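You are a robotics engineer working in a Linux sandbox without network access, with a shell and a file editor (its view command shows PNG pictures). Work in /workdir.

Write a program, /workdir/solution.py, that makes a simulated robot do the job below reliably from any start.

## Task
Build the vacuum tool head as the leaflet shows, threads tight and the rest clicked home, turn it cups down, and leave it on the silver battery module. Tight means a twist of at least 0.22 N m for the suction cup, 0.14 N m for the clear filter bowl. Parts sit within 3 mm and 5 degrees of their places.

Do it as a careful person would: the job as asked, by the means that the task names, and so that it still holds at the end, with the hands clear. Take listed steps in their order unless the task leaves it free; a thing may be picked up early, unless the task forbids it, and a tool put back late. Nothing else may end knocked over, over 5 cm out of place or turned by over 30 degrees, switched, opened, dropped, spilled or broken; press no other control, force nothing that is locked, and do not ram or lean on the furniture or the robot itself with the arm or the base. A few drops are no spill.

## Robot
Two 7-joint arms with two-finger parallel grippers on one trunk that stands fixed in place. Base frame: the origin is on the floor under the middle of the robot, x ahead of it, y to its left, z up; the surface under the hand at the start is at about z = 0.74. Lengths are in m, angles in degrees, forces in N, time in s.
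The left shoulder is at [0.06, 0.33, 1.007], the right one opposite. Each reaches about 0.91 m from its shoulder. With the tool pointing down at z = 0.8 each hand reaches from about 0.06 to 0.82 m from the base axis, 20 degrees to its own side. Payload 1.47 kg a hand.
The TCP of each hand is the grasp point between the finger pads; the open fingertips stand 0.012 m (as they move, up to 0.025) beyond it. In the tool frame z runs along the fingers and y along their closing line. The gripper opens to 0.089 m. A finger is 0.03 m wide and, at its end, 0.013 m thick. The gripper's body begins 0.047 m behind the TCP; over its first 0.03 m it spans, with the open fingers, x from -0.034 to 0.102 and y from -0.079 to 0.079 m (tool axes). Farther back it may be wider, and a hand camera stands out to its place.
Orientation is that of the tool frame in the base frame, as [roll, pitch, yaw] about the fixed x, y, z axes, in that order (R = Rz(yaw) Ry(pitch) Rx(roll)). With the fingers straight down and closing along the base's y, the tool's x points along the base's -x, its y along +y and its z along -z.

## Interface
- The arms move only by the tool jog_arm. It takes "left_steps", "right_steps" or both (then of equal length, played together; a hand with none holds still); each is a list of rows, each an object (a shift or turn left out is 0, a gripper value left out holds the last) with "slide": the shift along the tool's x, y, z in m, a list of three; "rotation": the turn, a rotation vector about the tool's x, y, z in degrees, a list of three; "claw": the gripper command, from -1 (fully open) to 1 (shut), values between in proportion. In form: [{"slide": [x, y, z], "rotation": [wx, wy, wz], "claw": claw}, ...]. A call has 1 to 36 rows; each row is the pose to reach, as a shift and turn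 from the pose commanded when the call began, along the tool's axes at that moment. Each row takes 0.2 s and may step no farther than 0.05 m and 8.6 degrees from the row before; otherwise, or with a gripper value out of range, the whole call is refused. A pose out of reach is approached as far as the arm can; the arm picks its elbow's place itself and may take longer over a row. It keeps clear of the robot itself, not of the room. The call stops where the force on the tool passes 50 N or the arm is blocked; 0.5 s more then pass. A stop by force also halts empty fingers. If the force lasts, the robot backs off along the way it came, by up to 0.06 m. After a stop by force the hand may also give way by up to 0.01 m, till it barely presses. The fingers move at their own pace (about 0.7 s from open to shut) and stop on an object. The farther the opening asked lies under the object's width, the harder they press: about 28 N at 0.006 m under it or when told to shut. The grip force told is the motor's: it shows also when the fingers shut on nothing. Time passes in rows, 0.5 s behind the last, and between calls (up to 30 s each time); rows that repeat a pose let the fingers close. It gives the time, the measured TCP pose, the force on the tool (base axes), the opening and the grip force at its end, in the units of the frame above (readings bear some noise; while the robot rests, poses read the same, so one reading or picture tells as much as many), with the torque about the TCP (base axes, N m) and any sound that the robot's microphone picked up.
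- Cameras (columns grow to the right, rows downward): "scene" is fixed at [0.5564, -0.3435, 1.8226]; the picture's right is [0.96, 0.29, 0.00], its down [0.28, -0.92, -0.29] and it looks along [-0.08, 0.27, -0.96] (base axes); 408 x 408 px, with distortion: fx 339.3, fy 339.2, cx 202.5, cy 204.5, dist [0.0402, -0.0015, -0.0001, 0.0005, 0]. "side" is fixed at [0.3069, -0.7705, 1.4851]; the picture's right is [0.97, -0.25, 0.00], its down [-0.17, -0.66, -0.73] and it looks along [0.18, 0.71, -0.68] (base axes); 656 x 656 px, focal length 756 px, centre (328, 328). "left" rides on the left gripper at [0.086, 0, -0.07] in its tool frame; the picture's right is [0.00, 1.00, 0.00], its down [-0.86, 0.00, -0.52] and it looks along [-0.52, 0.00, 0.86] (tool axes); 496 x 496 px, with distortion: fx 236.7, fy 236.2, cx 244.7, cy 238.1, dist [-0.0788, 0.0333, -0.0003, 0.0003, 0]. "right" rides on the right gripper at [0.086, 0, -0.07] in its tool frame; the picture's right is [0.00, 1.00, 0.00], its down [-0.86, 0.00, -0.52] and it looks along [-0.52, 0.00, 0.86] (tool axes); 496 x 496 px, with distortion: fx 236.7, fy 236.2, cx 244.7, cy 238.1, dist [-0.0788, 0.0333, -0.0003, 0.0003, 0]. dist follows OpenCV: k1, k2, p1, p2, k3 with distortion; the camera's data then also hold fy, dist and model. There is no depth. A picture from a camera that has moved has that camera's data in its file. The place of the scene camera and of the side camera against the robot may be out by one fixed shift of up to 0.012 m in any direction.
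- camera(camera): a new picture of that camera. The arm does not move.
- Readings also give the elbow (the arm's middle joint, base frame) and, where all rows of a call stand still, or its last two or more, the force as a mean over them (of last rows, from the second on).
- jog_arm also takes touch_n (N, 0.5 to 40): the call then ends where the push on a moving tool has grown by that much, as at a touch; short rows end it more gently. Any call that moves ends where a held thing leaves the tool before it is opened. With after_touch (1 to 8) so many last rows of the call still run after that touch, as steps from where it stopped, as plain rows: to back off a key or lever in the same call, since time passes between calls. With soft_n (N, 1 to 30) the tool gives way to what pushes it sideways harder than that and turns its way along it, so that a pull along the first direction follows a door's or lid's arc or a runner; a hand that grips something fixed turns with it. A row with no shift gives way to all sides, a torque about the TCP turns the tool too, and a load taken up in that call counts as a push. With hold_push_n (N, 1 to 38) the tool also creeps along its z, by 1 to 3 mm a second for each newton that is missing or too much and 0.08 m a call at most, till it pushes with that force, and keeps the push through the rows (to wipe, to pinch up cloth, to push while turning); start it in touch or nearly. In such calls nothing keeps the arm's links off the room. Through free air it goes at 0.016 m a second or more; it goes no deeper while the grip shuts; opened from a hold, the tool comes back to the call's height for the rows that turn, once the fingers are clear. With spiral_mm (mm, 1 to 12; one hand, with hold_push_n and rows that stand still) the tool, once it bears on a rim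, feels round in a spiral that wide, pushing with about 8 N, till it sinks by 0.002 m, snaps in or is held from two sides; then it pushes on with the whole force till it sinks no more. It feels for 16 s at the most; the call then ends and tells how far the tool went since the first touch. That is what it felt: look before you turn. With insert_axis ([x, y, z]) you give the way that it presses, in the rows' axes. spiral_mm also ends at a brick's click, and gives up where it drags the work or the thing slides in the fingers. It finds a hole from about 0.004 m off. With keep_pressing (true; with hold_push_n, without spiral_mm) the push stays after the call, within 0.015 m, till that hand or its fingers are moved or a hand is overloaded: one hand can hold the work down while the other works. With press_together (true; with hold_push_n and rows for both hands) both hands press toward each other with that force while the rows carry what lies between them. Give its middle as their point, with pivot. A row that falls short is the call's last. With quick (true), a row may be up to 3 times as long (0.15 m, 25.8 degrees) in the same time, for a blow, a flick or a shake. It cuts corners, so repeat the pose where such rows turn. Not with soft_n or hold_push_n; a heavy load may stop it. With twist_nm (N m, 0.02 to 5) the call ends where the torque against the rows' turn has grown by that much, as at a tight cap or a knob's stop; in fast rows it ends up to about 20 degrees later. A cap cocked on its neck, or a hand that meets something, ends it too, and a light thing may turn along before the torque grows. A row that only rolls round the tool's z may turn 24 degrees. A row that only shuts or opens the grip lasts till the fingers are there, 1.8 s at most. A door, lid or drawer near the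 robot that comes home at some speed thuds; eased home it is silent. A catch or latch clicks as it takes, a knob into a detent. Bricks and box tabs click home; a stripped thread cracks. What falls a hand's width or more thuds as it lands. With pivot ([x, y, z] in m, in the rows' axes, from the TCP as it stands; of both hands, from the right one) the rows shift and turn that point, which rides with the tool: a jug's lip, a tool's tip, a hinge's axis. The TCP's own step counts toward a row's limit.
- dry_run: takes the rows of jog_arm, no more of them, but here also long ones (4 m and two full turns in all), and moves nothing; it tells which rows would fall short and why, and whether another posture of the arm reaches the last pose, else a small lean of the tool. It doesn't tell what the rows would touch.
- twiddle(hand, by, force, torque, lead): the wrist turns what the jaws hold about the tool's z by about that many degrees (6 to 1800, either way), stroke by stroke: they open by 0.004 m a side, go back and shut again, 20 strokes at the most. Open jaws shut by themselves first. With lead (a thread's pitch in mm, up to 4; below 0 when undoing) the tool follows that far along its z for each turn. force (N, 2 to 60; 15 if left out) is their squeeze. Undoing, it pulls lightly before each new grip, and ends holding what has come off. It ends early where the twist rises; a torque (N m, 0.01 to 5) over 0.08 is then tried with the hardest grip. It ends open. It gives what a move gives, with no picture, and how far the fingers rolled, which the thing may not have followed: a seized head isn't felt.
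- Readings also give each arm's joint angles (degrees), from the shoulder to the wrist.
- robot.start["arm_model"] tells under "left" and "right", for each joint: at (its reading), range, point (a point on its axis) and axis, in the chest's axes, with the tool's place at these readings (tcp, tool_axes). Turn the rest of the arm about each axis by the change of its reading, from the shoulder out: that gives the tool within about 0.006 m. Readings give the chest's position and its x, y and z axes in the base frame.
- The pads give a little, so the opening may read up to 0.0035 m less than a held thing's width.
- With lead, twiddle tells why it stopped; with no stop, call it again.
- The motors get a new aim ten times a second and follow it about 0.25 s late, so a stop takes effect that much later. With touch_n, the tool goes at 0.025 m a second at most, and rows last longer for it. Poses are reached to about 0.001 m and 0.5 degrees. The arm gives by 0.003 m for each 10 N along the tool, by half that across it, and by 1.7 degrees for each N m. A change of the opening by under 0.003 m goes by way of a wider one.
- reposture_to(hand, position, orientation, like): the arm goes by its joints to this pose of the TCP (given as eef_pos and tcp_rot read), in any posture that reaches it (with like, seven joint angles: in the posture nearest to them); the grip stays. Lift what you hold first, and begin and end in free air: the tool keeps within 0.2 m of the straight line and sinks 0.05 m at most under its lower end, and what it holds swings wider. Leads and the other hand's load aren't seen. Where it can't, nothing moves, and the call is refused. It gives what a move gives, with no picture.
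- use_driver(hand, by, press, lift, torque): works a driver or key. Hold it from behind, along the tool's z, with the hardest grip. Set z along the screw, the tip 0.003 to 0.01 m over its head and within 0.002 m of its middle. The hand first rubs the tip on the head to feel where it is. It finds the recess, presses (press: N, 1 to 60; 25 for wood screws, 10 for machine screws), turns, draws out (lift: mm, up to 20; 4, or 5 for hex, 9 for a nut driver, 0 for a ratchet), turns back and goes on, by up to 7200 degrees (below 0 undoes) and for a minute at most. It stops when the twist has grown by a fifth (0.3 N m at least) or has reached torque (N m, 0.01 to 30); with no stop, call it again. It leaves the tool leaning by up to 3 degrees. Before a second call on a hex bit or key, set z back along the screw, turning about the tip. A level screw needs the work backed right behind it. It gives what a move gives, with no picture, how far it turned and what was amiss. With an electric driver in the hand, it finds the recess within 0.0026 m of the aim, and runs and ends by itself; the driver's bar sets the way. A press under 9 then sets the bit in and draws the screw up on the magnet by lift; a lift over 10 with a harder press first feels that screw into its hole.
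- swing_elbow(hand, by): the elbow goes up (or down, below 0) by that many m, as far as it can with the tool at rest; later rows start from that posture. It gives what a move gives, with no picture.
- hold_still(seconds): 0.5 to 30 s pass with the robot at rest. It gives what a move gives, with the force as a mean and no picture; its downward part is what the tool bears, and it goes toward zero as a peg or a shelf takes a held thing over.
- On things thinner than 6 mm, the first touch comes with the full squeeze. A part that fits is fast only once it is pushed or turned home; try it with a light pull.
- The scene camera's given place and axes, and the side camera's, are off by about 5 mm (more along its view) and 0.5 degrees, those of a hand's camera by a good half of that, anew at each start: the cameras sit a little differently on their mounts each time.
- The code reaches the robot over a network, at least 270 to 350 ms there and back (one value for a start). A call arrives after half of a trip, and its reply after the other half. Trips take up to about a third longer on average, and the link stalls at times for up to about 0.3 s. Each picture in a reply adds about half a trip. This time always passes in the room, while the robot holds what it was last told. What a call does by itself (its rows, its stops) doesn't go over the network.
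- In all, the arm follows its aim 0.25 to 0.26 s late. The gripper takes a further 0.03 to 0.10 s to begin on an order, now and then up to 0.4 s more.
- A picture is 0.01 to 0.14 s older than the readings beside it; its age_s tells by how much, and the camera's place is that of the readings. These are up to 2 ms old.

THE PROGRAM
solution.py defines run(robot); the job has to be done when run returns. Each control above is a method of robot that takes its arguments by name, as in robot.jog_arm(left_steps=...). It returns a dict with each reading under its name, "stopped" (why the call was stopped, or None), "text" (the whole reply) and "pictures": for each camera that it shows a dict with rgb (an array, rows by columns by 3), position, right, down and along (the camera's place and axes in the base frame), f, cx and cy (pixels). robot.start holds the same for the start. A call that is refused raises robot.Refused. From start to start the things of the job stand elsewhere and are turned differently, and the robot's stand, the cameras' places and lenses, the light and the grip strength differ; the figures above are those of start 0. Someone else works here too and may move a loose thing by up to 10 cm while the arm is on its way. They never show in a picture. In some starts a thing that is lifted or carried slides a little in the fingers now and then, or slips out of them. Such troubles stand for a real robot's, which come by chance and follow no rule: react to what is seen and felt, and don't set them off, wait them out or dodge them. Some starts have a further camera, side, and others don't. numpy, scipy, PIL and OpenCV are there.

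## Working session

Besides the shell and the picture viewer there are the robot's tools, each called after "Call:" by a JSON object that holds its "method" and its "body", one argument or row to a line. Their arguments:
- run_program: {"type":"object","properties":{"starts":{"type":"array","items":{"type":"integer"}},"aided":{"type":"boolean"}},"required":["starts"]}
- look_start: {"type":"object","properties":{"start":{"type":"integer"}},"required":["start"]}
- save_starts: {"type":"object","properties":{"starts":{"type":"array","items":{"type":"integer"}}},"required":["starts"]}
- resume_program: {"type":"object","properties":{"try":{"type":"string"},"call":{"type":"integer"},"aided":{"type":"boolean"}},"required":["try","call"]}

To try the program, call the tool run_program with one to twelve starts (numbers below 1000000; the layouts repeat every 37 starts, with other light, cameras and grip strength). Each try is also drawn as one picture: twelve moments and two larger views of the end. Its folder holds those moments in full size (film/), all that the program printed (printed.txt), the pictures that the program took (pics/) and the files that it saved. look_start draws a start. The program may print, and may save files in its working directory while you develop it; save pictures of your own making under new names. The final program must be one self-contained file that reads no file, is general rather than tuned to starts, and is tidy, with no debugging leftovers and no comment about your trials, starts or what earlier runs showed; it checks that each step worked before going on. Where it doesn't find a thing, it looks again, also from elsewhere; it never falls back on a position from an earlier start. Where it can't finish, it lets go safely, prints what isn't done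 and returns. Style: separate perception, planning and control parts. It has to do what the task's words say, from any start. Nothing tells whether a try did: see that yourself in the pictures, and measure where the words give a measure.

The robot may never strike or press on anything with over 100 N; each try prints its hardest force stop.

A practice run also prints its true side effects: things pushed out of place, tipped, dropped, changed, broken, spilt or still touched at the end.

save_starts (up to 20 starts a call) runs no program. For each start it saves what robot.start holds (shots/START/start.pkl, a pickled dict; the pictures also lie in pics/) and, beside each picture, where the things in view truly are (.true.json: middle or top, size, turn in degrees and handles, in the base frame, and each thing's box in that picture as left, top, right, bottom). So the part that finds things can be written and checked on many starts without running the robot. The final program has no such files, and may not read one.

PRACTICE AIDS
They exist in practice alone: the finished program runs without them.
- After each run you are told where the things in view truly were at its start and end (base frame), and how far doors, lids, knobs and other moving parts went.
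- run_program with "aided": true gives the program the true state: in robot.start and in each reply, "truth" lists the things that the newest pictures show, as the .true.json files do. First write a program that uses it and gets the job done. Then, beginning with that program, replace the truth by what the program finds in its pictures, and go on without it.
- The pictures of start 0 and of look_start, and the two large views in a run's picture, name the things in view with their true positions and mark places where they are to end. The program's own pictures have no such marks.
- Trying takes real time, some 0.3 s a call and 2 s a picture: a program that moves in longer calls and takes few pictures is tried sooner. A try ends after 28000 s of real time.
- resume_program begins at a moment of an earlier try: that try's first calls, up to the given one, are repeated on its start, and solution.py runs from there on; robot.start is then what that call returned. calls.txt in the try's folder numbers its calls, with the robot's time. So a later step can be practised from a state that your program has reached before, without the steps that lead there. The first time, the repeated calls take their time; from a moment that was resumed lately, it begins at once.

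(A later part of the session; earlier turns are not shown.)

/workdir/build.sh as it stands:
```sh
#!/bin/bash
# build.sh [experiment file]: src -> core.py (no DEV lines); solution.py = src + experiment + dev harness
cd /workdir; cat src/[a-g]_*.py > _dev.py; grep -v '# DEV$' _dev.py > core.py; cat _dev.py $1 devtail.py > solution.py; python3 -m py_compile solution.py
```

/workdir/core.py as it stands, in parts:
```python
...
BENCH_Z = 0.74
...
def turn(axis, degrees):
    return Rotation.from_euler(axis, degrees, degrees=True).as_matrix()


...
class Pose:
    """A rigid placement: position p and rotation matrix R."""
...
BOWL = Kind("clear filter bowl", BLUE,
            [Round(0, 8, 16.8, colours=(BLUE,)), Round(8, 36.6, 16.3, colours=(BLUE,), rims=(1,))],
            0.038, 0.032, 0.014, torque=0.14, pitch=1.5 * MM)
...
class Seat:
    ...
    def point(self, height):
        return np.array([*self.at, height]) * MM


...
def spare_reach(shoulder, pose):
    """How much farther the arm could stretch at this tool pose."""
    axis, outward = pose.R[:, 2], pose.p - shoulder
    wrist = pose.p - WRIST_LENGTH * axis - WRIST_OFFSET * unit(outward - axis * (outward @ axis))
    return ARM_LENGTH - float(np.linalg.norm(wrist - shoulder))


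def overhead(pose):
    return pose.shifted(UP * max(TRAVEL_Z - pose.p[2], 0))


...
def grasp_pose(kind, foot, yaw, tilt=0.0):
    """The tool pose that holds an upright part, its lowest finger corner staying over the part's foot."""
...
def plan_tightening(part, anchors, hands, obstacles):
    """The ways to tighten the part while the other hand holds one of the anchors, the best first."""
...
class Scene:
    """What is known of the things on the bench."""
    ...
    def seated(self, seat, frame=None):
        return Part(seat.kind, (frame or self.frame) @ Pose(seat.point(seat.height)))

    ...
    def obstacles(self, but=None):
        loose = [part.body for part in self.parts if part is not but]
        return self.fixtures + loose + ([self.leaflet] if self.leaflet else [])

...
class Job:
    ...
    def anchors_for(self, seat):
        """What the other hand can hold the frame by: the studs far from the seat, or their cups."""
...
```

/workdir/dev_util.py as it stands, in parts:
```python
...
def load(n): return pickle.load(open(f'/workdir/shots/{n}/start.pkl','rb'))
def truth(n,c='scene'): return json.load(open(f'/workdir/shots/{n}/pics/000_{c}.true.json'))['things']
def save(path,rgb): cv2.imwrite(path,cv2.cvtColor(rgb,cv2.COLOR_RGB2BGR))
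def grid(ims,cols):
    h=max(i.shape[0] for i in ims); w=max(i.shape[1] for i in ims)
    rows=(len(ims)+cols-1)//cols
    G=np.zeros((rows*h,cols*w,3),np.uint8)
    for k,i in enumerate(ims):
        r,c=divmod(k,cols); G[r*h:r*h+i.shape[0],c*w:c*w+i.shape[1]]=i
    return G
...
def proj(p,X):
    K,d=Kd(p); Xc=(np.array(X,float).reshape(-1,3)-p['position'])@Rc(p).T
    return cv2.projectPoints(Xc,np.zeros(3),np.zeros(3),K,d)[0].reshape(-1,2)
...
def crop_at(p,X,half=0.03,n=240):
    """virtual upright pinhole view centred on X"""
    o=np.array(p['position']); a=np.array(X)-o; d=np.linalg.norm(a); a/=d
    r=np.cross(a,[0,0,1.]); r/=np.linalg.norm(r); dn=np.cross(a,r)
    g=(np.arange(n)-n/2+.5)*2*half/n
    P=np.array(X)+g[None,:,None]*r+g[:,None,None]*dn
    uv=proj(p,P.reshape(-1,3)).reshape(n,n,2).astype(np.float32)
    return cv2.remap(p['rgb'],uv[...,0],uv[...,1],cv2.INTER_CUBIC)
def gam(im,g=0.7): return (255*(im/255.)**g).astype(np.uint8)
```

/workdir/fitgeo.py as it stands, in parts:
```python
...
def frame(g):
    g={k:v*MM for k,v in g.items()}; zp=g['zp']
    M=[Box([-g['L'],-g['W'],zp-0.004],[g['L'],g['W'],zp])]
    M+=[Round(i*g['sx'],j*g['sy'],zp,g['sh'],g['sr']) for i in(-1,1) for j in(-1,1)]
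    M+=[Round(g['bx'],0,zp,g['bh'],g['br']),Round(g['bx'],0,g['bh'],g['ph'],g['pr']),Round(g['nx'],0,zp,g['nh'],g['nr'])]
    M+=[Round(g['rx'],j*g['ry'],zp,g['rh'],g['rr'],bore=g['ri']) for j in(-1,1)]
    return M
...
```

View /workdir/start0/pics/000_side.png

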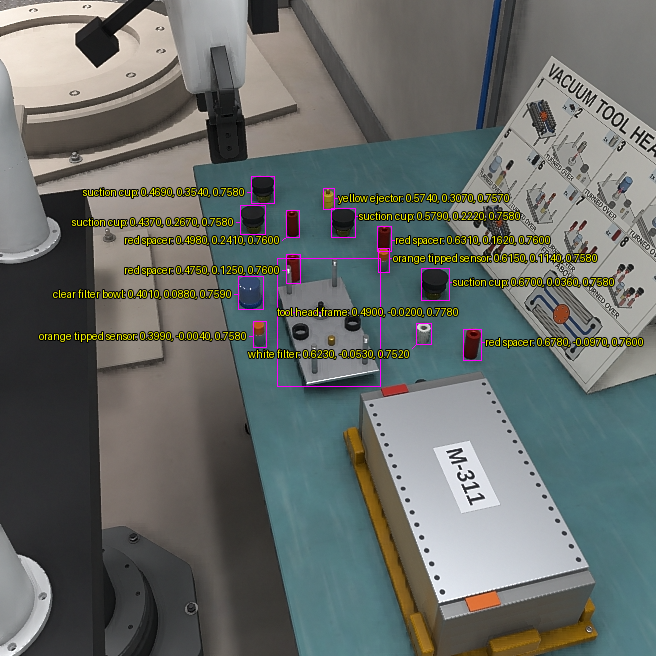

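```bash
cd /workdir && cat dev_util.py | head -60; cat replay.py; cat t_rep.py; ls v | head -80; python3 - <<'E'
import json,glob
t=json.load(open(glob.glob('shots/0/pics/*scene*.true.json')[0])); print(type(t)); print(t if isinstance(t,dict) else t[:3])
E
```

```text
import pickle, json, numpy as np, cv2
def load(n): return pickle.load(open(f'/workdir/shots/{n}/start.pkl','rb'))
def truth(n,c='scene'): return json.load(open(f'/workdir/shots/{n}/pics/000_{c}.true.json'))['things']
def save(path,rgb): cv2.imwrite(path,cv2.cvtColor(rgb,cv2.COLOR_RGB2BGR))
def grid(ims,cols):
    h=max(i.shape[0] for i in ims); w=max(i.shape[1] for i in ims)
    rows=(len(ims)+cols-1)//cols
    G=np.zeros((rows*h,cols*w,3),np.uint8)
    for k,i in enumerate(ims):
        r,c=divmod(k,cols); G[r*h:r*h+i.shape[0],c*w:c*w+i.shape[1]]=i
    return G
def Kd(p):
    K=np.array([[p['f'],0,p['cx']],[0,p.get('fy',p['f']),p['cy']],[0,0,1.]]); return K,np.array(p.get('dist',[0]*5),float)
def Rc(p): return np.array([p['right'],p['down'],p['along']],float)
def ray(p,uv):
    K,d=Kd(p); n=cv2.undistortPoints(np.array(uv,float).reshape(-1,1,2),K,d).reshape(-1,2)
    r=np.c_[n,np.ones(len(n))]@Rc(p); return r/np.linalg.norm(r,axis=1,keepdims=True)
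def onz(p,uv,z):
    r=ray(p,uv); o=np.array(p['position']); return o+r*((z-o[2])/r[:,2])[:,None]
def proj(p,X):
    K,d=Kd(p); Xc=(np.array(X,float).reshape(-1,3)-p['position'])@Rc(p).T
    return cv2.projectPoints(Xc,np.zeros(3),np.zeros(3),K,d)[0].reshape(-1,2)
def tri(obs):
    A=np.zeros((3,3));b=np.zeros(3)
    for p,uv in obs:
        r=ray(p,uv)[0]; M=np.eye(3)-np.outer(r,r); A+=M; b+=M@np.array(p['position'])
    return np.linalg.solve(A,b)
def pk(f):
    r=pickle.load(open(f,'rb')); return list(r['pictures'].values())[0]
def crop_at(p,X,half=0.03,n=240):
    """virtual upright pinhole view centred on X"""
    o=np.array(p['position']); a=np.array(X)-o; d=np.linalg.norm(a); a/=d
    r=np.cross(a,[0,0,1.]); r/=np.linalg.norm(r); dn=np.cross(a,r)
    g=(np.arange(n)-n/2+.5)*2*half/n
    P=np.array(X)+g[None,:,None]*r+g[:,None,None]*dn
    uv=proj(p,P.reshape(-1,3)).reshape(n,n,2).astype(np.float32)
    return cv2.remap(p['rgb'],uv[...,0],uv[...,1],cv2.INTER_CUBIC)
def gam(im,g=0.7): return (255*(im/255.)**g).astype(np.uint8)
import pickle, numpy as np, glob
np.set_printoptions(precision=1, suppress=True, linewidth=200)
class Replay:
    class Refused(Exception): pass
    def __init__(s, folder):
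        s.log=pickle.load(open(folder+'/log.pkl','rb')); s.start=s.log[0][2]; s.i=0
    def __getattr__(s,name):
        def f(**kw):
            s.i+=1
            assert s.log[s.i][0]==name,(s.i,name,s.log[s.i][0])
            return s.log[s.i][2]
        return f
def run_dir(n): return glob.glob('/workdir/runs/%03d_*'%n)[0]
import sys,time
from core import *
from replay import *
from dev_util import truth, save, grid
for n in sys.argv[1:]:
    d=run_dir(int(n)); r=Replay(d); st=int(d.split('start')[-1]); t0=time.process_time()
    j=Job(r); j.survey()
    T=truth(st%37)
    print('==',d,'cpu %.1f'%(time.process_time()-t0))
    fr=[t for t in T if 'frame' in t['name']][0]; mo=[t for t in T if 'module' in t['name']][0]
    print('frame err',(j.frame.p-fr['centre'])[:2]*1000,wrap(j.frame.yaw-fr['yaw']),'module',j.module and ((j.module.p-mo['top'])[:2]*1000,j.module.yaw-mo['yaw']),'leaflet',j.leaflet and (j.leaflet.pose.p*1000,j.leaflet.pose.yaw,j.leaflet.solids[0].high))
    left=[t for t in T if t is not fr and t is not mo]
    for p in j.parts:
        m=[t for t in left if t['name']==p.kind.name and apart(t['centre'],p.middle)<0.01]
        if m: left.remove(m[0]); print('  ',p.kind.name,(p.middle-m[0]['centre'])[:2]*1000,'%.2f'%p.score)
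        else: print('   FALSE',p.kind.name,p.middle*1000,'%.2f'%p.score)
    for t in left: print('   MISSED',t['name'],t['centre'])
a.png
b.png
sides.png
<class 'dict'>
{'time_s': 0.0, 'things': [{'name': 'silver battery module', 'top': [0.56, -0.35, 0.837], 'size': [0.25, 0.15], 'yaw': -90.0}, {'name': 'tool head frame', 'centre': [0.49, -0.02, 0.778], 'size': [0.2, 0.098, 0.076], 'yaw': -90.0, 'tilt': 0, 'foot_top_z': [0.74, 0.816], 'box': [187, 169, 234, 234]}, {'name': 'red spacer', 'centre': [0.631, 0.162, 0.76], 'size': [0.02, 0.019, 0.04], 'yaw': -143.0, 'tilt': 0, 'foot_top_z': [0.74, 0.78], 'box': [262, 158, 271, 169]}, {'name': 'red spacer', 'centre': [0.498, 0.241, 0.76], 'size': [0.02, 0.019, 0.04], 'yaw': -104.0, 'tilt': 0, 'foot_top_z': [0.74, 0.78], 'box': [231, 128, 238, 138]}, {'name': 'red spacer', 'centre': [0.475, 0.125, 0.76], 'size': [0.02, 0.019, 0.04], 'yaw': 179.0, 'tilt': 0, 'foot_top_z': [0.74, 0.78], 'box': [215, 155, 222, 165]}, {'name': 'red spacer', 'centre': [0.678, -0.097, 0.76], 'size': [0.02, 0.019, 0.04], 'yaw': -131.0, 'tilt': 0, 'foot_top_z': [0.74, 0.78], 'box': [258, 236, 266, 244]}, {'name': 'white filter', 'centre': [0.623, -0.053, 0.752], 'size': [0.018, 0.017, 0.024], 'yaw': 139.0, 'tilt': 0, 'foot_top_z': [0.74, 0.764], 'box': [245, 219, 251, 227]}, {'name': 'suction cup', 'centre': [0.437, 0.267, 0.758], 'size': [0.04, 0.04, 0.036], 'yaw': -175.0, 'tilt': 0, 'foot_top_z': [0.74, 0.776], 'box': [214, 114, 226, 128]}, {'name': 'suction cup', 'centre': [0.579, 0.222, 0.758], 'size': [0.04, 0.04, 0.036], 'yaw': -112.0, 'tilt': 0, 'foot_top_z': [0.74, 0.776], 'box': [250, 136, 263, 149]}, {'name': 'suction cup', 'centre': [0.67, 0.036, 0.758], 'size': [0.04, 0.04, 0.036], 'yaw': -37.0, 'tilt': 0, 'foot_top_z': [0.74, 0.776], 'box':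 [263, 193, 277, 207]}, {'name': 'suction cup', 'centre': [0.469, 0.354, 0.758], 'size': [0.04, 0.04, 0.036], 'yaw': -162.0, 'tilt': 0, 'foot_top_z': [0.74, 0.776], 'box': [230, 95, 241, 109]}, {'name': 'clear filter bowl', 'centre': [0.401, 0.088, 0.759], 'size': [0.033, 0.031, 0.038], 'yaw': -24.0, 'tilt': 0, 'foot_top_z': [0.74, 0.778], 'box': [190, 158, 200, 172]}, {'name': 'yellow ejector', 'centre': [0.574, 0.307, 0.757], 'size': [0.019, 0.018, 0.035], 'yaw': -49.0, 'tilt': 0, 'foot_top_z': [0.74, 0.775], 'box': [257, 120, 263, 128]}, {'name': 'black silencer', 'centre': [0.586, -0.153, 0.752], 'size': [0.018, 0.017, 0.024], 'yaw': -110.0, 'tilt': 0, 'foot_top_z': [0.74, 0.764], 'box': [226, 246, 231, 253]}, {'name': 'orange tipped sensor', 'centre': [0.615, 0.114, 0.758], 'size': [0.016, 0.016, 0.036], 'yaw': -66.0, 'tilt': 0, 'foot_top_z': [0.74, 0.776], 'box': [255, 171, 262, 179]}, {'name': 'orange tipped sensor', 'centre': [0.399, -0.004, 0.758], 'size': [0.016, 0.016, 0.036], 'yaw': 128.0, 'tilt': 0, 'foot_top_z': [0.74, 0.776], 'box': [183, 185, 188, 193]}]}
```

```bash
cd /workdir && cat > t_plan.py <<'E'
import sys,time
from core import *
from dev_util import truth, load
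class H:
    def __init__(s,st,name):
        s.name=name; s.shoulder=np.array(st["chest position"])+st["arm_model"][name]["point"][0]
def scene_of(n):
    T=truth(n); s=Scene()
    fr=[t for t in T if 'frame' in t['name']][0]; mo=[t for t in T if 'module' in t['name']][0]
    s.frame=Pose((*fr['centre'][:2],BENCH_Z),turn('z',fr['yaw'])); s.module=Pose((*mo['top'][:2],BENCH_Z),turn('z',mo['yaw']))
    s.leaflet=None
    st=load(n); return s,(H(st,'left'),H(st,'right'))
if __name__=='__main__':
  for n in (map(int,sys.argv[1:]) if sys.argv[1:] else range(37)):
    s,hands=scene_of(n); j=Job.__new__(Job); j.scene=s; out=[]
    t0=time.process_time()
    b=grasp_pose(BOWL,s.frame(s.seats[1].point(27)),0)
    for i in (1,10,11,12,13):
        for k,seat in enumerate(s.seats): seat.height=seat.home if (k<=1 or i>1) else None
        P=plan_tightening(s.seated(s.seats[i]),j.anchors_for(s.seats[i]),hands,s.obstacles())
        out.append('%s%3d t%2d'%(P[0].turner.name[0],P[0].arc[0]-P[0].arc[1],P[0].hold.tilt) if P else '  NONE  ')
    print('%2d'%n,'fr %4.0f %4.0f %4.0f'%(*s.frame.p[:2]*1000,s.frame.yaw),'mo %4.0f %4.0f %4.0f'%(*s.module.p[:2]*1000,s.module.yaw),'bowl reach L%4.0f R%4.0f'%tuple(1000*spare_reach(h.shoulder,overhead(b)) for h in hands),' | '.join(out),'%.0fs'%(time.process_time()-t0),flush=True)
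E
./build.sh e6.py && (python3 t_plan.py $(seq 0 18) > /tmp/p1.txt & python3 t_plan.py $(seq 19 36) > /tmp/p2.txt; wait; cat /tmp/p1.txt /tmp/p2.txt)
```

```text
 0 fr  490  -20  -90 mo  560 -350  -90 bowl reach L 163 R 156 l 90 t55 | l190 t55 | l180 t25 | r170 t40 | r190 t25 20s
 1 fr  473  -18  -93 mo  560 -300  -90 bowl reach L 176 R 167 l100 t55 | l170 t40 | l180 t25 | r180 t55 | r180 t25 20s
 2 fr  387   23  -92 mo  510 -250  -90 bowl reach L 263 R 198 l 90 t55 | l170 t40 | l180 t25 | r170 t55 | r170 t25 21s
 3 fr  528    1  -97 mo  610 -300  -90 bowl reach L 142 R 113 l 90 t55 | l180 t40 | l190 t25 | r180 t55 | r180 t25 19s
 4 fr  404   43  -84 mo  510 -250  -90 bowl reach L 265 R 176 l100 t55 | l200 t55 | l180 t25 | r180 t55 | r180 t25 19s
 5 fr  478  -42  -90 mo  560 -350  -90 bowl reach L 159 R 178 l 80 t55 | l190 t55 | l180 t25 | r170 t40 | r190 t25 20s
 6 fr  567  117 -139 mo  560 -200  -90 bowl reach L 140 R   5 l100 t55 | l200 t25 | l230 t40 | r300 t55 | r300 t55 14s
 7 fr  434   48  -83 mo  460 -300  -90 bowl reach L 245 R 153 l 90 t55 | l190 t55 | l180 t25 | r170 t40 | r180 t25 20s
 8 fr  453  155   95 mo  510 -200  -90 bowl reach L 252 R  98 r 90 t55 | r170 t25 | r170 t55 | l190 t25 | l170 t25 19s
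 9 fr  550 -101   71 mo  610 -400  -90 bowl reach L  43 R 177 r 90 t55 | r180 t25 | r170 t55 | l200 t25 | l170 t25 18s
10 fr  353  -90  100 mo  460 -350  -90 bowl reach L 165 R 322 r 90 t55 | r200 t25 | r180 t40 | l170 t40 | l180 t55 22s
11 fr  489   37  -93 mo  560 -300  -90 bowl reach L 193 R 121 l 90 t55 | l180 t40 | l190 t25 | r180 t55 | r180 t25 19s
12 fr  469   34  -88 mo  560 -250  -90 bowl reach L 209 R 138 l 90 t55 | l170 t40 | l180 t25 | r180 t55 | r180 t25 20s
13 fr  386   -4  100 mo  460 -300  -90 bowl reach L 210 R 249 r 90 t55 | r190 t25 | r170 t40 | l170 t25 | l170 t55 21s
14 fr  466  -76  102 mo  560 -350  -90 bowl reach L 108 R 227 r100 t55 | r200 t25 | r190 t40 | l180 t40 | l170 t55 20s
15 fr  404   -9   75 mo  510 -300  -90 bowl reach L 203 R 247 r100 t55 | r180 t40 | r300 t55 | l190 t25 | l180 t40 20s
16 fr  421   72  -88 mo  560 -200  -90 bowl reach L 266 R 143 l 90 t55 | l170 t40 | l190 t25 | r180 t55 | r180 t25 18s
17 fr  520 -109 -100 mo  610 -400  -90 bowl reach L  83 R 175 l100 t55 | l170 t40 | l190 t25 | r170 t40 | r190 t25 17s
18 fr  444  -97   80 mo  560 -400  -90 bowl reach L 113 R 262 r 90 t55 | r180 t25 | r180 t55 | l180 t25 | l170 t40 20s
19 fr  490   30  -90 mo  560 -300  -90 bowl reach L 190 R 125 l100 t55 | l170 t40 | l190 t25 | r180 t55 | r180 t25 20s
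20 fr  599   51   -1 mo  610 -250  -90 bowl reach L 120 R  66 r 50 t55 | r300 t55 | l140 t40 | l300 t55 | l250 t40 11s
21 fr  479   51  -88 mo  610 -300  -90 bowl reach L 210 R 120 l100 t55 | l170 t40 | l190 t25 | r180 t55 | r180 t25 20s
22 fr  421   12   80 mo  510 -300  -90 bowl reach L 204 R 221 r 90 t55 | r170 t25 | r170 t55 | l190 t25 | l180 t40 21s
23 fr  526   96   83 mo  560 -200  -90 bowl reach L 170 R  93 r 90 t55 | r170 t25 | r170 t55 | l200 t25 | l180 t25 19s
24 fr  554  -55  -86 mo  610 -400  -90 bowl reach L  95 R 126 l 90 t55 | l180 t55 | l180 t25 | r170 t25 | r200 t25 18s
25 fr  449  -70   97 mo  560 -350  -90 bowl reach L 124 R 240 r 90 t55 | r200 t25 | r180 t40 | l170 t25 | l170 t55 22s
26 fr  540  -20  -90 mo  610 -350  -90 bowl reach L 124 R 118 l 90 t55 | l170 t40 | l180 t25 | r170 t40 | r190 t25 20s
27 fr  521  -25  -90 mo  560 -350  -90 bowl reach L 136 R 135 l 80 t55 | l170 t40 | l180 t25 | r170 t40 | r190 t25 18s
28 fr  417   50   99 mo  510 -250  -90 bowl reach L 224 R 194 r 90 t55 | r180 t25 | r170 t40 | l180 t25 | l180 t55 21s
29 fr  466   49    0 mo  560 -300  -90 bowl reach L 225 R 165 l 90 t55 | r300 t55 | l300 t55 | r230 t25 | l250 t25 19s
30 fr  391  -28  -91 mo  460 -350  -90 bowl reach L 228 R 231 l100 t55 | l200 t55 | l180 t25 | r180 t55 | r180 t25 20s
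31 fr  500   11  -95 mo  560 -300  -90 bowl reach L 170 R 128 l 90 t55 | l180 t40 | l190 t25 | r180 t55 | r180 t25 20s
32 fr  536    6    2 mo  610 -300  -90 bowl reach L 147 R 141 r 90 t55 | r300 t55 | r170 t55 | r240 t25 | l240 t25 17s
33 fr  558  140  -98 mo  610 -200  -90 bowl reach L 173 R   2 l 90 t55 | l200 t40 | l210 t25 | r170 t55 | r170 t25 17s
34 fr  376   66    0 mo  460 -250  -90 bowl reach L 299 R 208 l 90 t55 | r300 t55 | l300 t55 | r230 t25 | l250 t25 19s
35 fr  432  119   92 mo  510 -200  -90 bowl reach L 254 R 139 r100 t55 | r170 t25 | r170 t55 | l190 t25 | l170 t25 19s
36 fr  380   84   89 mo  460 -250  -90 bowl reach L 274 R 197 r100 t55 | r170 t25 | r170 t55 | l190 t25 | l170 t40 19s
```

```bash
cd /workdir && ls runs | tail -8; grep -h '#' runs/018_start34/trace.txt | grep -E 'thr|twiddle|total|TIGHT|arc|pull|rests' | cut -c1-330; grep -h twiddle runs/018_start34/trace.txt | grep -v '#' | cut -c1-600; ls runs/018_start34; cat runs/018_start34/printed.txt | tail
```

```text
014_start0
015_start0
016_start0
017_start0
018_start1
018_start20
018_start34
018_start6
   # rests at 28.6 of 27.0    
   # rests at 71.8 of 72.0  
   # arc (np.int64(150), np.int64(-150))
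   # pull 2.7 after push -0.1
   # TIGHTEN suction cup (-82, -34) right (np.int64(150), np.int64(-150)) [456.69  98.02 767.  ] -90.31456479648861 40 270.0
   # total 1144.2801140385018 grip 27.5 0.039 255/-1
   # thr 0.12 stop True turned 0.9 t0 -0.13 t -0.03 254/-1 
   # thr 0.16 stop True turned 2.2 t0 -0.03 t -0.04 253/-2 
   # thr 0.2 stop True turned 3.1 t0 -0.12 t -0.04 250/-2 
   # thr 0.24 stop True turned 2.7 t0 -0.02 t -0.06 248/-2 
   # thr 0.28 stop True turned 2.2 t0 0.03 t -0.03 246/-2 
   # thr 0.33 stop True turned 2.4 t0 0.11 t -0.02 243/-2 
   # thr 0.4 stop True turned 3.4 t0 0.05 t 0.03 241/-3 
   # thr 0.5 stop True turned 4.2 t0 0.02 t -0.11 238/-4 
   # twiddle {'stopped': 'the twist at the wrist rose to the torque asked for', 'clock': 305.2, 'fingers rolled': 1.0, 'strokes': 2} 233/-4
   # rests at 33.2 of 31.6   
   # arc (np.int64(30), np.int64(-70))
   # pull 4.8 after push 2.5
   # TIGHTEN clear filter bowl (-26, 0) left (np.int64(-60), np.int64(-120)) [455.36  22.9  767.  ] 131.76741428728496 55 133.04133665300122
   # total 959.8852077107011 grip 27.6 0.0327 48/-4
   # thr 0.12 stop True turned 5.4 t0 -0.08 t -0.03 42/-4 
   # thr 0.16 stop True turned 1.9 t0 -0.15 t -0.09 41/-5 
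   # thr 0.2 stop True turned 4.0 t0 -0.06 t -0.05 37/-5 
   # thr 0.24 stop True turned 5.0 t0 -0.03 t 0.00 33/-6 
   # thr 0.28 stop True turned 7.5 t0 0.02 t 0.02 27/-7 
   # thr 0.33 stop True turned 0.7 t0 0.02 t 0.02 27/-7 
   # thr 0.4 stop True turned 1.4 t0 0.0 t 0.00 26/-8 
   # thr 0.5 stop True turned 1.4 t0 -0.02 t -0.03 26/-9 
   # twiddle {'stopped': 'the twist at the wrist rose to the torque asked for', 'clock': 572.2, 'fingers rolled': 1.0, 'strokes': 2} 27/-11
138 r twiddle tighten>screw_down {'by': 30, 'force': 60, 'torque': 0.4, 'lead': 1.25} t=305 p[290.1  35.  846.1] r[179.9, -0.3, 54.1] F[ 0.1 -0.2 -0.1] T[0.01, 0.04, 0.0] o57.9 g0 fingers rolled: 1.0 | strokes: 2 | stopped: the twist at the wrist rose to the torque asked for the twist at the wrist rose to the torque asked for
276 l twiddle tighten>screw_down {'by': 30, 'force': 60, 'torque': 0.4, 'lead': 1.5} t=572 p[353.   72.5 808. ] r[180.0, -0.1, -135.2] F[-0.2 -0.  -0.2] T[-0.01, 0.02, 0.01] o48.2 g0 fingers rolled: 1.0 | strokes: 2 | stopped: the twist at the wrist rose to the torque asked for the twist at the wrist rose to the torque asked for
calls.txt
film
film.png
log.pkl
pics
printed.txt
solution.py
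trace.txt
cpu 29
```

```bash
cd /workdir && python3 - <<'E'
from dev_util import *
ims=[]
for n in range(37):
    st=load(n)
    if 'side' not in st['pictures']: continue
    p=st['pictures']['side']
    for h in ('right','left'):
        X=np.array(st[h+'_eef_pos'])+[0,0,0.04]
        uv=proj(p,X)[0]
        if 60<uv[0]<600 and 70<uv[1]<600:
            d=X-p['position']; print(n,h,np.round(d,2),np.round(np.degrees(np.arctan2(d[1],d[0]))))
            ims.append(gam(crop_at(p,X,0.08,400),0.45))
save('v/a.png',grid(ims[:8],4))
E
```

```text
0 right [ 0.06  0.63 -0.29] 85.0
1 left [ 0.16 -0.83 -0.43] -79.0
2 right [ 0.1   0.53 -0.32] 79.0
3 left [ 0.42 -0.69 -0.43] -59.0
4 right [ 0.25  0.53 -0.29] 65.0
5 right [ 0.32  0.57 -0.26] 61.0
6 right [-0.26  0.51 -0.42] 117.0
7 left [ 0.17 -0.49 -0.33] -71.0
8 right [ 0.18 -1.05 -0.6 ] -80.0
8 left [ 0.15 -0.69 -0.58] -78.0
9 right [ 0.25 -0.81 -0.58] -73.0
9 left [ 0.25 -0.55 -0.62] -66.0
11 right [ 0.23  0.55 -0.35] 68.0
12 right [ 0.24 -1.03 -0.64] -77.0
12 left [ 0.18 -0.78 -0.56] -77.0
13 right [ 0.03 -0.71 -0.48] -87.0
13 left [ 0.07 -0.43 -0.49] -81.0
14 right [ 0.43 -1.16 -0.93] -70.0
14 left [ 0.45 -0.88 -1.  ] -63.0
15 left [ 0.1  -0.52 -0.3 ] -79.0
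16 right [ 0.28 -1.15 -0.43] -76.0
16 left [ 0.3  -0.76 -0.37] -69.0
17 right [ 0.03  0.73 -0.76] 88.0
17 left [ 0.04  0.99 -0.76] 88.0
18 right [ 0.24  0.89 -0.6 ] 75.0
18 left [ 0.19  1.27 -0.54] 82.0
19 right [ 0.15  0.56 -0.36] 75.0
20 right [-0.    0.59 -0.38] 90.0
21 left [ 0.07 -0.61 -0.58] -83.0
22 right [ 0.06  0.59 -0.34] 85.0
23 right [-0.12  0.52 -0.5 ] 102.0
24 right [-0.12 -0.75 -0.33] -99.0
24 left [-0.14 -0.46 -0.34] -107.0
25 right [ 0.34  0.83 -0.55] 67.0
25 left [ 0.38  1.16 -0.55] 72.0
26 right [ 0.12 -0.86 -0.79] -82.0
26 left [ 0.12 -0.54 -0.77] -78.0
27 right [ 0.17  0.63 -0.25] 75.0
27 left [ 0.15  0.95 -0.22] 81.0
28 left [ 0.13 -0.57 -0.32] -78.0
29 right [ 0.27  0.54 -0.24] 63.0
30 left [ 0.08 -0.47 -0.47] -80.0
31 right [ 0.21  0.5  -0.3 ] 67.0
31 left [ 0.2   0.79 -0.32] 76.0
32 right [ 0.07  0.51 -0.4 ] 82.0
33 right [-0.67 -0.58 -0.5 ] -139.0
33 left [-0.56 -0.16 -0.55] -164.0
34 right [ 0.11 -0.76 -0.39] -82.0
34 left [ 0.08 -0.42 -0.43] -79.0
35 right [ 0.18 -0.74 -0.45] -76.0
35 left [ 0.17 -0.42 -0.38] -68.0
36 right [ 0.14  0.55 -0.41] 76.0
```

View /workdir/v/a.png

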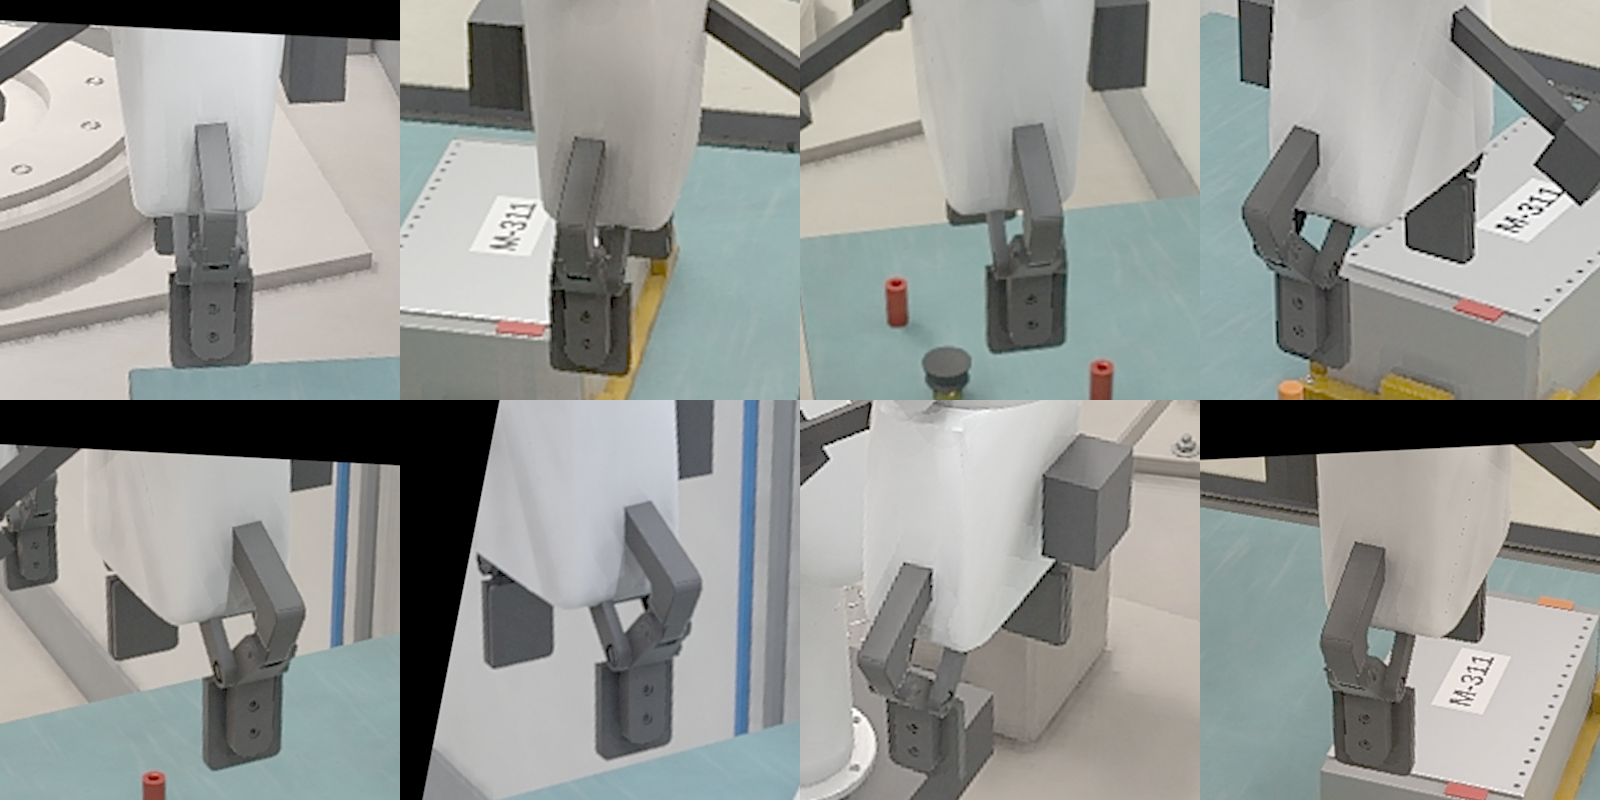

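```bash
cd /workdir && python3 - <<'E'
import pickle,collections,re
c=collections.Counter()
for d in ('018_start34','018_start6','017_start0'):
    for n,kw,r in pickle.load(open(f'runs/{d}/log.pkl','rb')):
        if r.get('stopped'): c[re.sub(r'[0-9.]+','#',r['stopped'])]+=1
for k,v in c.items(): print(v,k)
L=pickle.load(open('runs/018_start34/log.pkl','rb'))
for n,kw,r in L:
    if r.get('stopped') and 'twist_nm' in kw: print(r['text']); print(r.keys()); break
for h in ('left','right'): print(L[0][2]['arm_model'][h])
E
sed -n 60,100p runs/018_start34/trace.txt | cut -c1-200
```

```text
11 stopped in row # (left hand): the force on the tool changed by as much as was asked; the commanded pose now lies on the row's line, as far along as the tool got
10 stopped in row # (right hand): the torque grew by the amount asked; the commanded pose is now the measured one
2 the twist at the wrist rose to the torque asked for
2 stopped in row # (right hand): the force on the tool changed by as much as was asked; the commanded pose now lies on the row's line, as far along as the tool got
10 stopped in row # (left hand): the torque grew by the amount asked; the commanded pose is now the measured one
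clock: 234.5
left_eef_pos: [0.4606, 0.1057, 0.8123]
left_tcp_rot: [-179.9, -39.8, -90.1]
left_wrist_force: [0.9, 0.2, 0.0]
left_wrist_torque: [-0.02, 0.0, 0.05]
left_opening: 0.0076
left_grip_force: 27.9
left_joint angles: [-12.8, 13.4, 30.5, 137.1, 62.2, 35.8, -127.1]
left_elbow: [0.1754, 0.3301, 1.2802]
right_eef_pos: [0.2948, 0.0314, 0.8468]
right_tcp_rot: [-179.9, 0.1, -36.2]
right_wrist_force: [-1.8, -0.4, -0.6]
right_wrist_torque: [0.04, 0.01, -0.13]
right_opening: 0.039
right_grip_force: 27.5
right_joint angles: [36.5, 3.3, 20.5, 135.0, -1.6, 41.8, 94.4]
right_elbow: [0.102, -0.2748, 1.2966]
right joints allow a turn about the tool's z of: [80.0, -270.0]
chest position: [0.0001, -0.0001, 1.007]
chest axes: [[1.0, 0.0, 0.0], [0.0, 1.0, 0.0], [0.0, 0.0, 1.0]]
stopped in row 10 (right hand): the torque grew by the amount asked; the commanded pose is now the measured one
dict_keys(['stopped', 'text', 'clock', 'left_eef_pos', 'left_tcp_rot', 'left_wrist_force', 'left_wrist_torque', 'left_opening', 'left_grip_force', 'left_joint angles', 'left_elbow', 'right_eef_pos', 'right_tcp_rot', 'right_wrist_force', 'right_wrist_torque', 'right_opening', 'right_grip_force', 'right_joint angles', 'right_elbow', "right joints allow a turn about the tool's z of", 'chest position', 'chest axes', 'stopped in row 10 (right hand)', 'truth', 'pictures'])
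{'at': [37.18, -35.3, -19.76, 125.83, -11.27, 87.89, -158.76], 'range': [[-175.0, 175.0], [-116.0, 118.0], [-175.0, 175.0], [-3.0, 181.0], [-175.0, 175.0], [-95.0, 178.0], [-175.0, 175.0]], 'point': [[0.06, 0.33, 0.0], [0.06, 0.33, 0.0], [-0.0749, 0.4323, 0.2391], [-0.032, 0.4221, 0.2677], [0.295, 0.3111, 0.331], [0.295, 0.3111, 0.331], [0.3658, 0.2835, 0.234]], 'axis': [[0.0, 0.0, -1.0], [0.6043, 0.7968, 0.0], [0.4604, -0.3492, -0.8161], [0.3489, 0.9166, -0.1954], [-0.9313, 0.3623, 0.0369], [0.3626, 0.932, -0.0001], [0.0002, 0.0001, 1.0]], 'slides': [False, False, False, False, False, False, False], 'tcp': [0.3658, 0.2835, 0.0842], 'tool_axes': [[-1.0, 0.0003, 0.0002], [0.0003, 1.0, -0.0001], [-0.0002, -0.0001, -1.0]]}
{'at': [36.33, -8.42, 3.48, 99.87, 0.51, 88.54, -140.23], 'range': [[-175.0, 175.0], [-116.0, 118.0], [-175.0, 175.0], [-3.0, 181.0], [-175.0, 175.0], [-95.0, 178.0], [-175.0, 175.0]], 'point': [[0.06, -0.33, 0.0], [0.06, -0.33, 0.0], [0.0254, -0.3554, 0.2898], [0.0653, -0.3222, 0.2975], [0.3296, -0.1014, 0.3663], [0.3296, -0.1014, 0.3663], [0.388, -0.0528, 0.2693]], 'axis': [[0.0, 0.0, 1.0], [-0.5924, 0.8056, 0.0], [-0.118, -0.0868, 0.9892], [-0.6397, 0.7686, -0.0089], [0.7685, 0.6394, -0.0255], [-0.6396, 0.7687, 0.0], [0.0, 0.0001, -1.0]], 'slides': [False, False, False, False, False, False, False], 'tcp': [0.388, -0.0528, 0.1195], 'tool_axes': [[-1.0, 0.0002, 0.0], [0.0002, 1.0, 0.0001], [0.0, 0.0001, -1.0]]}
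40 l jog_arm lower_into>feel_to>move {'touch_n': 3} t=102 p[290.9  33.3 821. ] r[-179.8, -0.7, -51.7] F[ 0.6 -0.9  0.1] T[0.03, 0.0, 0.0] o19.5 g28  
41 l jog_arm lower_into>feel_to>move {'touch_n': 3} t=104 p[291.2  33.2 808.6] r[-179.8, -0.6, -51.7] F[-0.1 -0.3  0.2] T[0.0, -0.03, -0.01] o19.5 g28  stopped in row 8 (left hand): the force on the t
42 l jog_arm lower_into>feel_to>move {'touch_n': 3} t=105 p[291.7  32.9 808.7] r[-179.7, -0.6, -51.8] F[ 0.4  0.  -0.3] T[0.06, -0.03, 0.0] o19.5 g28  stopped in row 2 (left hand): the force on the to
   # rests at 28.6 of 27.0    
43 l jog_arm place>release>set_opening  t=106 p[291.8  32.9 808.7] r[-179.9, -0.1, -51.8] F[-0.3  0.4  0.4] T[0.0, -0.02, 0.0] o32.5 g0  
44 l jog_arm release>rise>move  t=108 p[292.1  32.7 910.1] r[-179.9, -0.2, -51.8] F[ 0.  -0.9  0.4] T[0.04, -0.02, -0.02] o32.5 g0  
   # TAKE suction cup left [451.55 235.63 740.  ] yaw -14 tilt 0 cost 0.31
45 l jog_arm fetch>take>travel  t=111 p[451.4 237.2 909.5] r[179.6, 0.1, -13.8] F[-0.6 -0.1  0.1] T[0.01, -0.02, -0.01] o56.5 g0  
46 l jog_arm take>travel>move {'touch_n': 6} t=115 p[452.8 235.5 827.2] r[179.7, 0.1, -13.8] F[-0.3 -0.2 -0.1] T[-0.03, 0.04, 0.01] o56.5 g0  
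47 l camera fetch>take>look 
   # seen [-0.71  0.59] 0.99
48 l jog_arm fetch>take {'touch_n': 5} t=120 p[452.3 235.9 777.5] r[-179.8, 0.0, -13.8] F[-0.6 -0.2  0.5] T[0.01, -0.01, -0.01] o56.5 g0  
49 l jog_arm take>grasp>set_opening  t=122 p[452.2 235.8 777.4] r[-179.8, 0.0, -13.5] F[0.2 0.  0.1] T[0.0, 0.0, -0.01] o38.9 g28  
50 l jog_arm take>rise>move  t=124 p[451.5 236.5 910.9] r[-179.9, 0.0, -13.5] F[ 0.1 -0.2 -0.6] T[0.03, -0.01, 0.0] o38.9 g28  
51 l jog_arm place>lower_into>travel  t=128 p[293.9  31.3 910. ] r[-179.7, -0.3, 98.1] F[0.  0.4 0.3] T[-0.01, -0.02, 0.01] o38.9 g28  
52 l jog_arm lower_into>travel>move {'touch_n': 6} t=131 p[293.5  36.5 871.8] r[180.0, 0.1, 98.1] F[ 0.1  0.1 -0.3] T[0.06, -0.01, 0.0] o38.9 g28  
53 l camera place>lower_into>look 
   # in hand [-0.21  0.01 -0.07] tilt -0.0 0.79 223
   # frame [-1.38 -0.68 -7.64] 0.82 652
54 l jog_arm place>lower_into>settle {'touch_n': 5} t=133 p[290.7  32.3 856.3] r[180.0, 0.1, 98.1] F[ 0.1  0.6 -0.3] T[0.0, 0.0, -0.02] o38.9 g28  
55 l jog_arm place>lower_into>settle {'touch_n': 5} t=134 p[291.7  31.8 856.3] r[-179.3, 0.1, 98.1] F[ 0.2  0.1 -0.3] T[0.0, 0.02, -0.02] o38.9 g28  
56 l jog_arm place>lower_into>settle {'touch_n': 5} t=136 p[291.5  33.1 857.2] r[-180.0, 0.1, 98.1] F[ 1.   0.  -0.3] T[-0.01, -0.02, 0.0] o38.9 g28  
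57 l jog_arm lower_into>feel_to>move {'touch_n': 3} t=138 p[291.6  33.3 849.2] r[-180.0, 0.1, 98.1] F[-0.3 -0.4 -0.1] T[0.0, 0.02, 0.0] o38.9 g28  stopped in row 5 (left hand): the force on the tool c
   # rests at 71.8 of 72.0  
58 l jog_arm place>roll  t=141 p[292.9  32.6 849.3] r[179.8, 0.1, -52.0] F[-0.4 -0.5 -1.8] T[0.14, -0.1, 0.03] o38.2 g27  
59 l jog_arm place>roll  t=145 p[293.3  33.2 848.3] r[-179.9, -0.4, 157.9] F[0.1 1.  0.1] T[0.0, 0.04, 0.01] o38.2 g27  
   # arc (np.int64(150), np.int64(-150))
60 r hold_still place>is_fast>push {'seconds': 0.8} t=146 p[ 329.9 -479.2 1051. ] r[180.0, -0.3, -29.9] F[ 0.3 -0.   0.1] T[0.0, 0.04, 0.01] o89.0 g0  
61 l jog_arm place>is_fast>move  t=147 p[293.1  33.5 848.4] r[-179.9, -0.4, 158.0] F[ 1.4  0.4 -3.3] T[-0.03, -0.01, -0.03] o38.2 g28  
62 r hold_still place>is_fast>push {'seconds': 0.8} t=149 p[ 330.  -479.2 1051. ] r[180.0, -0.3, -29.9] F[ 0.2  0.  -0.1] T[-0.01, -0.01, 0.01] o89.0 g0  
63 l jog_arm place>is_fast>move  t=150 p[292.6  32.4 848.5] r[-179.9, -0.4, 158.1] F[ 0.6 -0.1 -2.7] T[0.04, 0.02, 0.04] o38.2 g27  
   # pull 2.7 after push -0.1
64 l jog_arm place>release>set_opening  t=151 p[292.6  32.3 848.6] r[-179.9, -0.3, 158.1] F[-0.  -0.2 -0.4] T[0.0, 0.02, -0.01] o52.1 g0  
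65 l jog_arm release>rise>move  t=153 p[291.8  33.7 911.2] r[-179.8, 0.0, 158.0] F[ 0.6 -0.3  0.4] T[0.0, 0.01, -0.02] o52.1 g0  
   # TIGHTEN suction cup (-82, -34) right (np.int64(150), np.int64(-150)) [456.69  98.02 767.  ] -90.31456479648861 40 270.0
66 l jog_arm tighten>close_on>travel  t=161 p[455.2 109.7 910.4] r[-180.0, -39.9, -90.6] F[ 0.3 -0.2  0.7] T[0.01, 0.02, 0.02] o24.0 g0  
67 l jog_arm close_on>travel>move {'touch_n': 6} t=164 p[456.9 107.7 862. ] r[180.0, -39.9, -90.7] F[-0.3  0.6  0.2] T[0.02, 0.04, 0.0] o24.0 g0  
68 l camera tighten>close_on>look 
   # frame [  2.08  -1.2  -17.39] 0.89 705
69 l jog_arm tighten>close_on {'touch_n': 5} t=168 p[460.5 105.7 812.7] r[-179.9, -39.9, -90.2] F[ 0.  -0.8 -0.6] T[0.01, 0.0, -0.03] o24.0 g0  
70 l jog_arm tighten>grasp>set_opening  t=169 p[460.4 105.6 812.3] r[-179.9, -39.8, -90.2] F[-0.1 -0.4 -0. ] T[-0.01, -0.03, -0.03] o7.6 g28  
```

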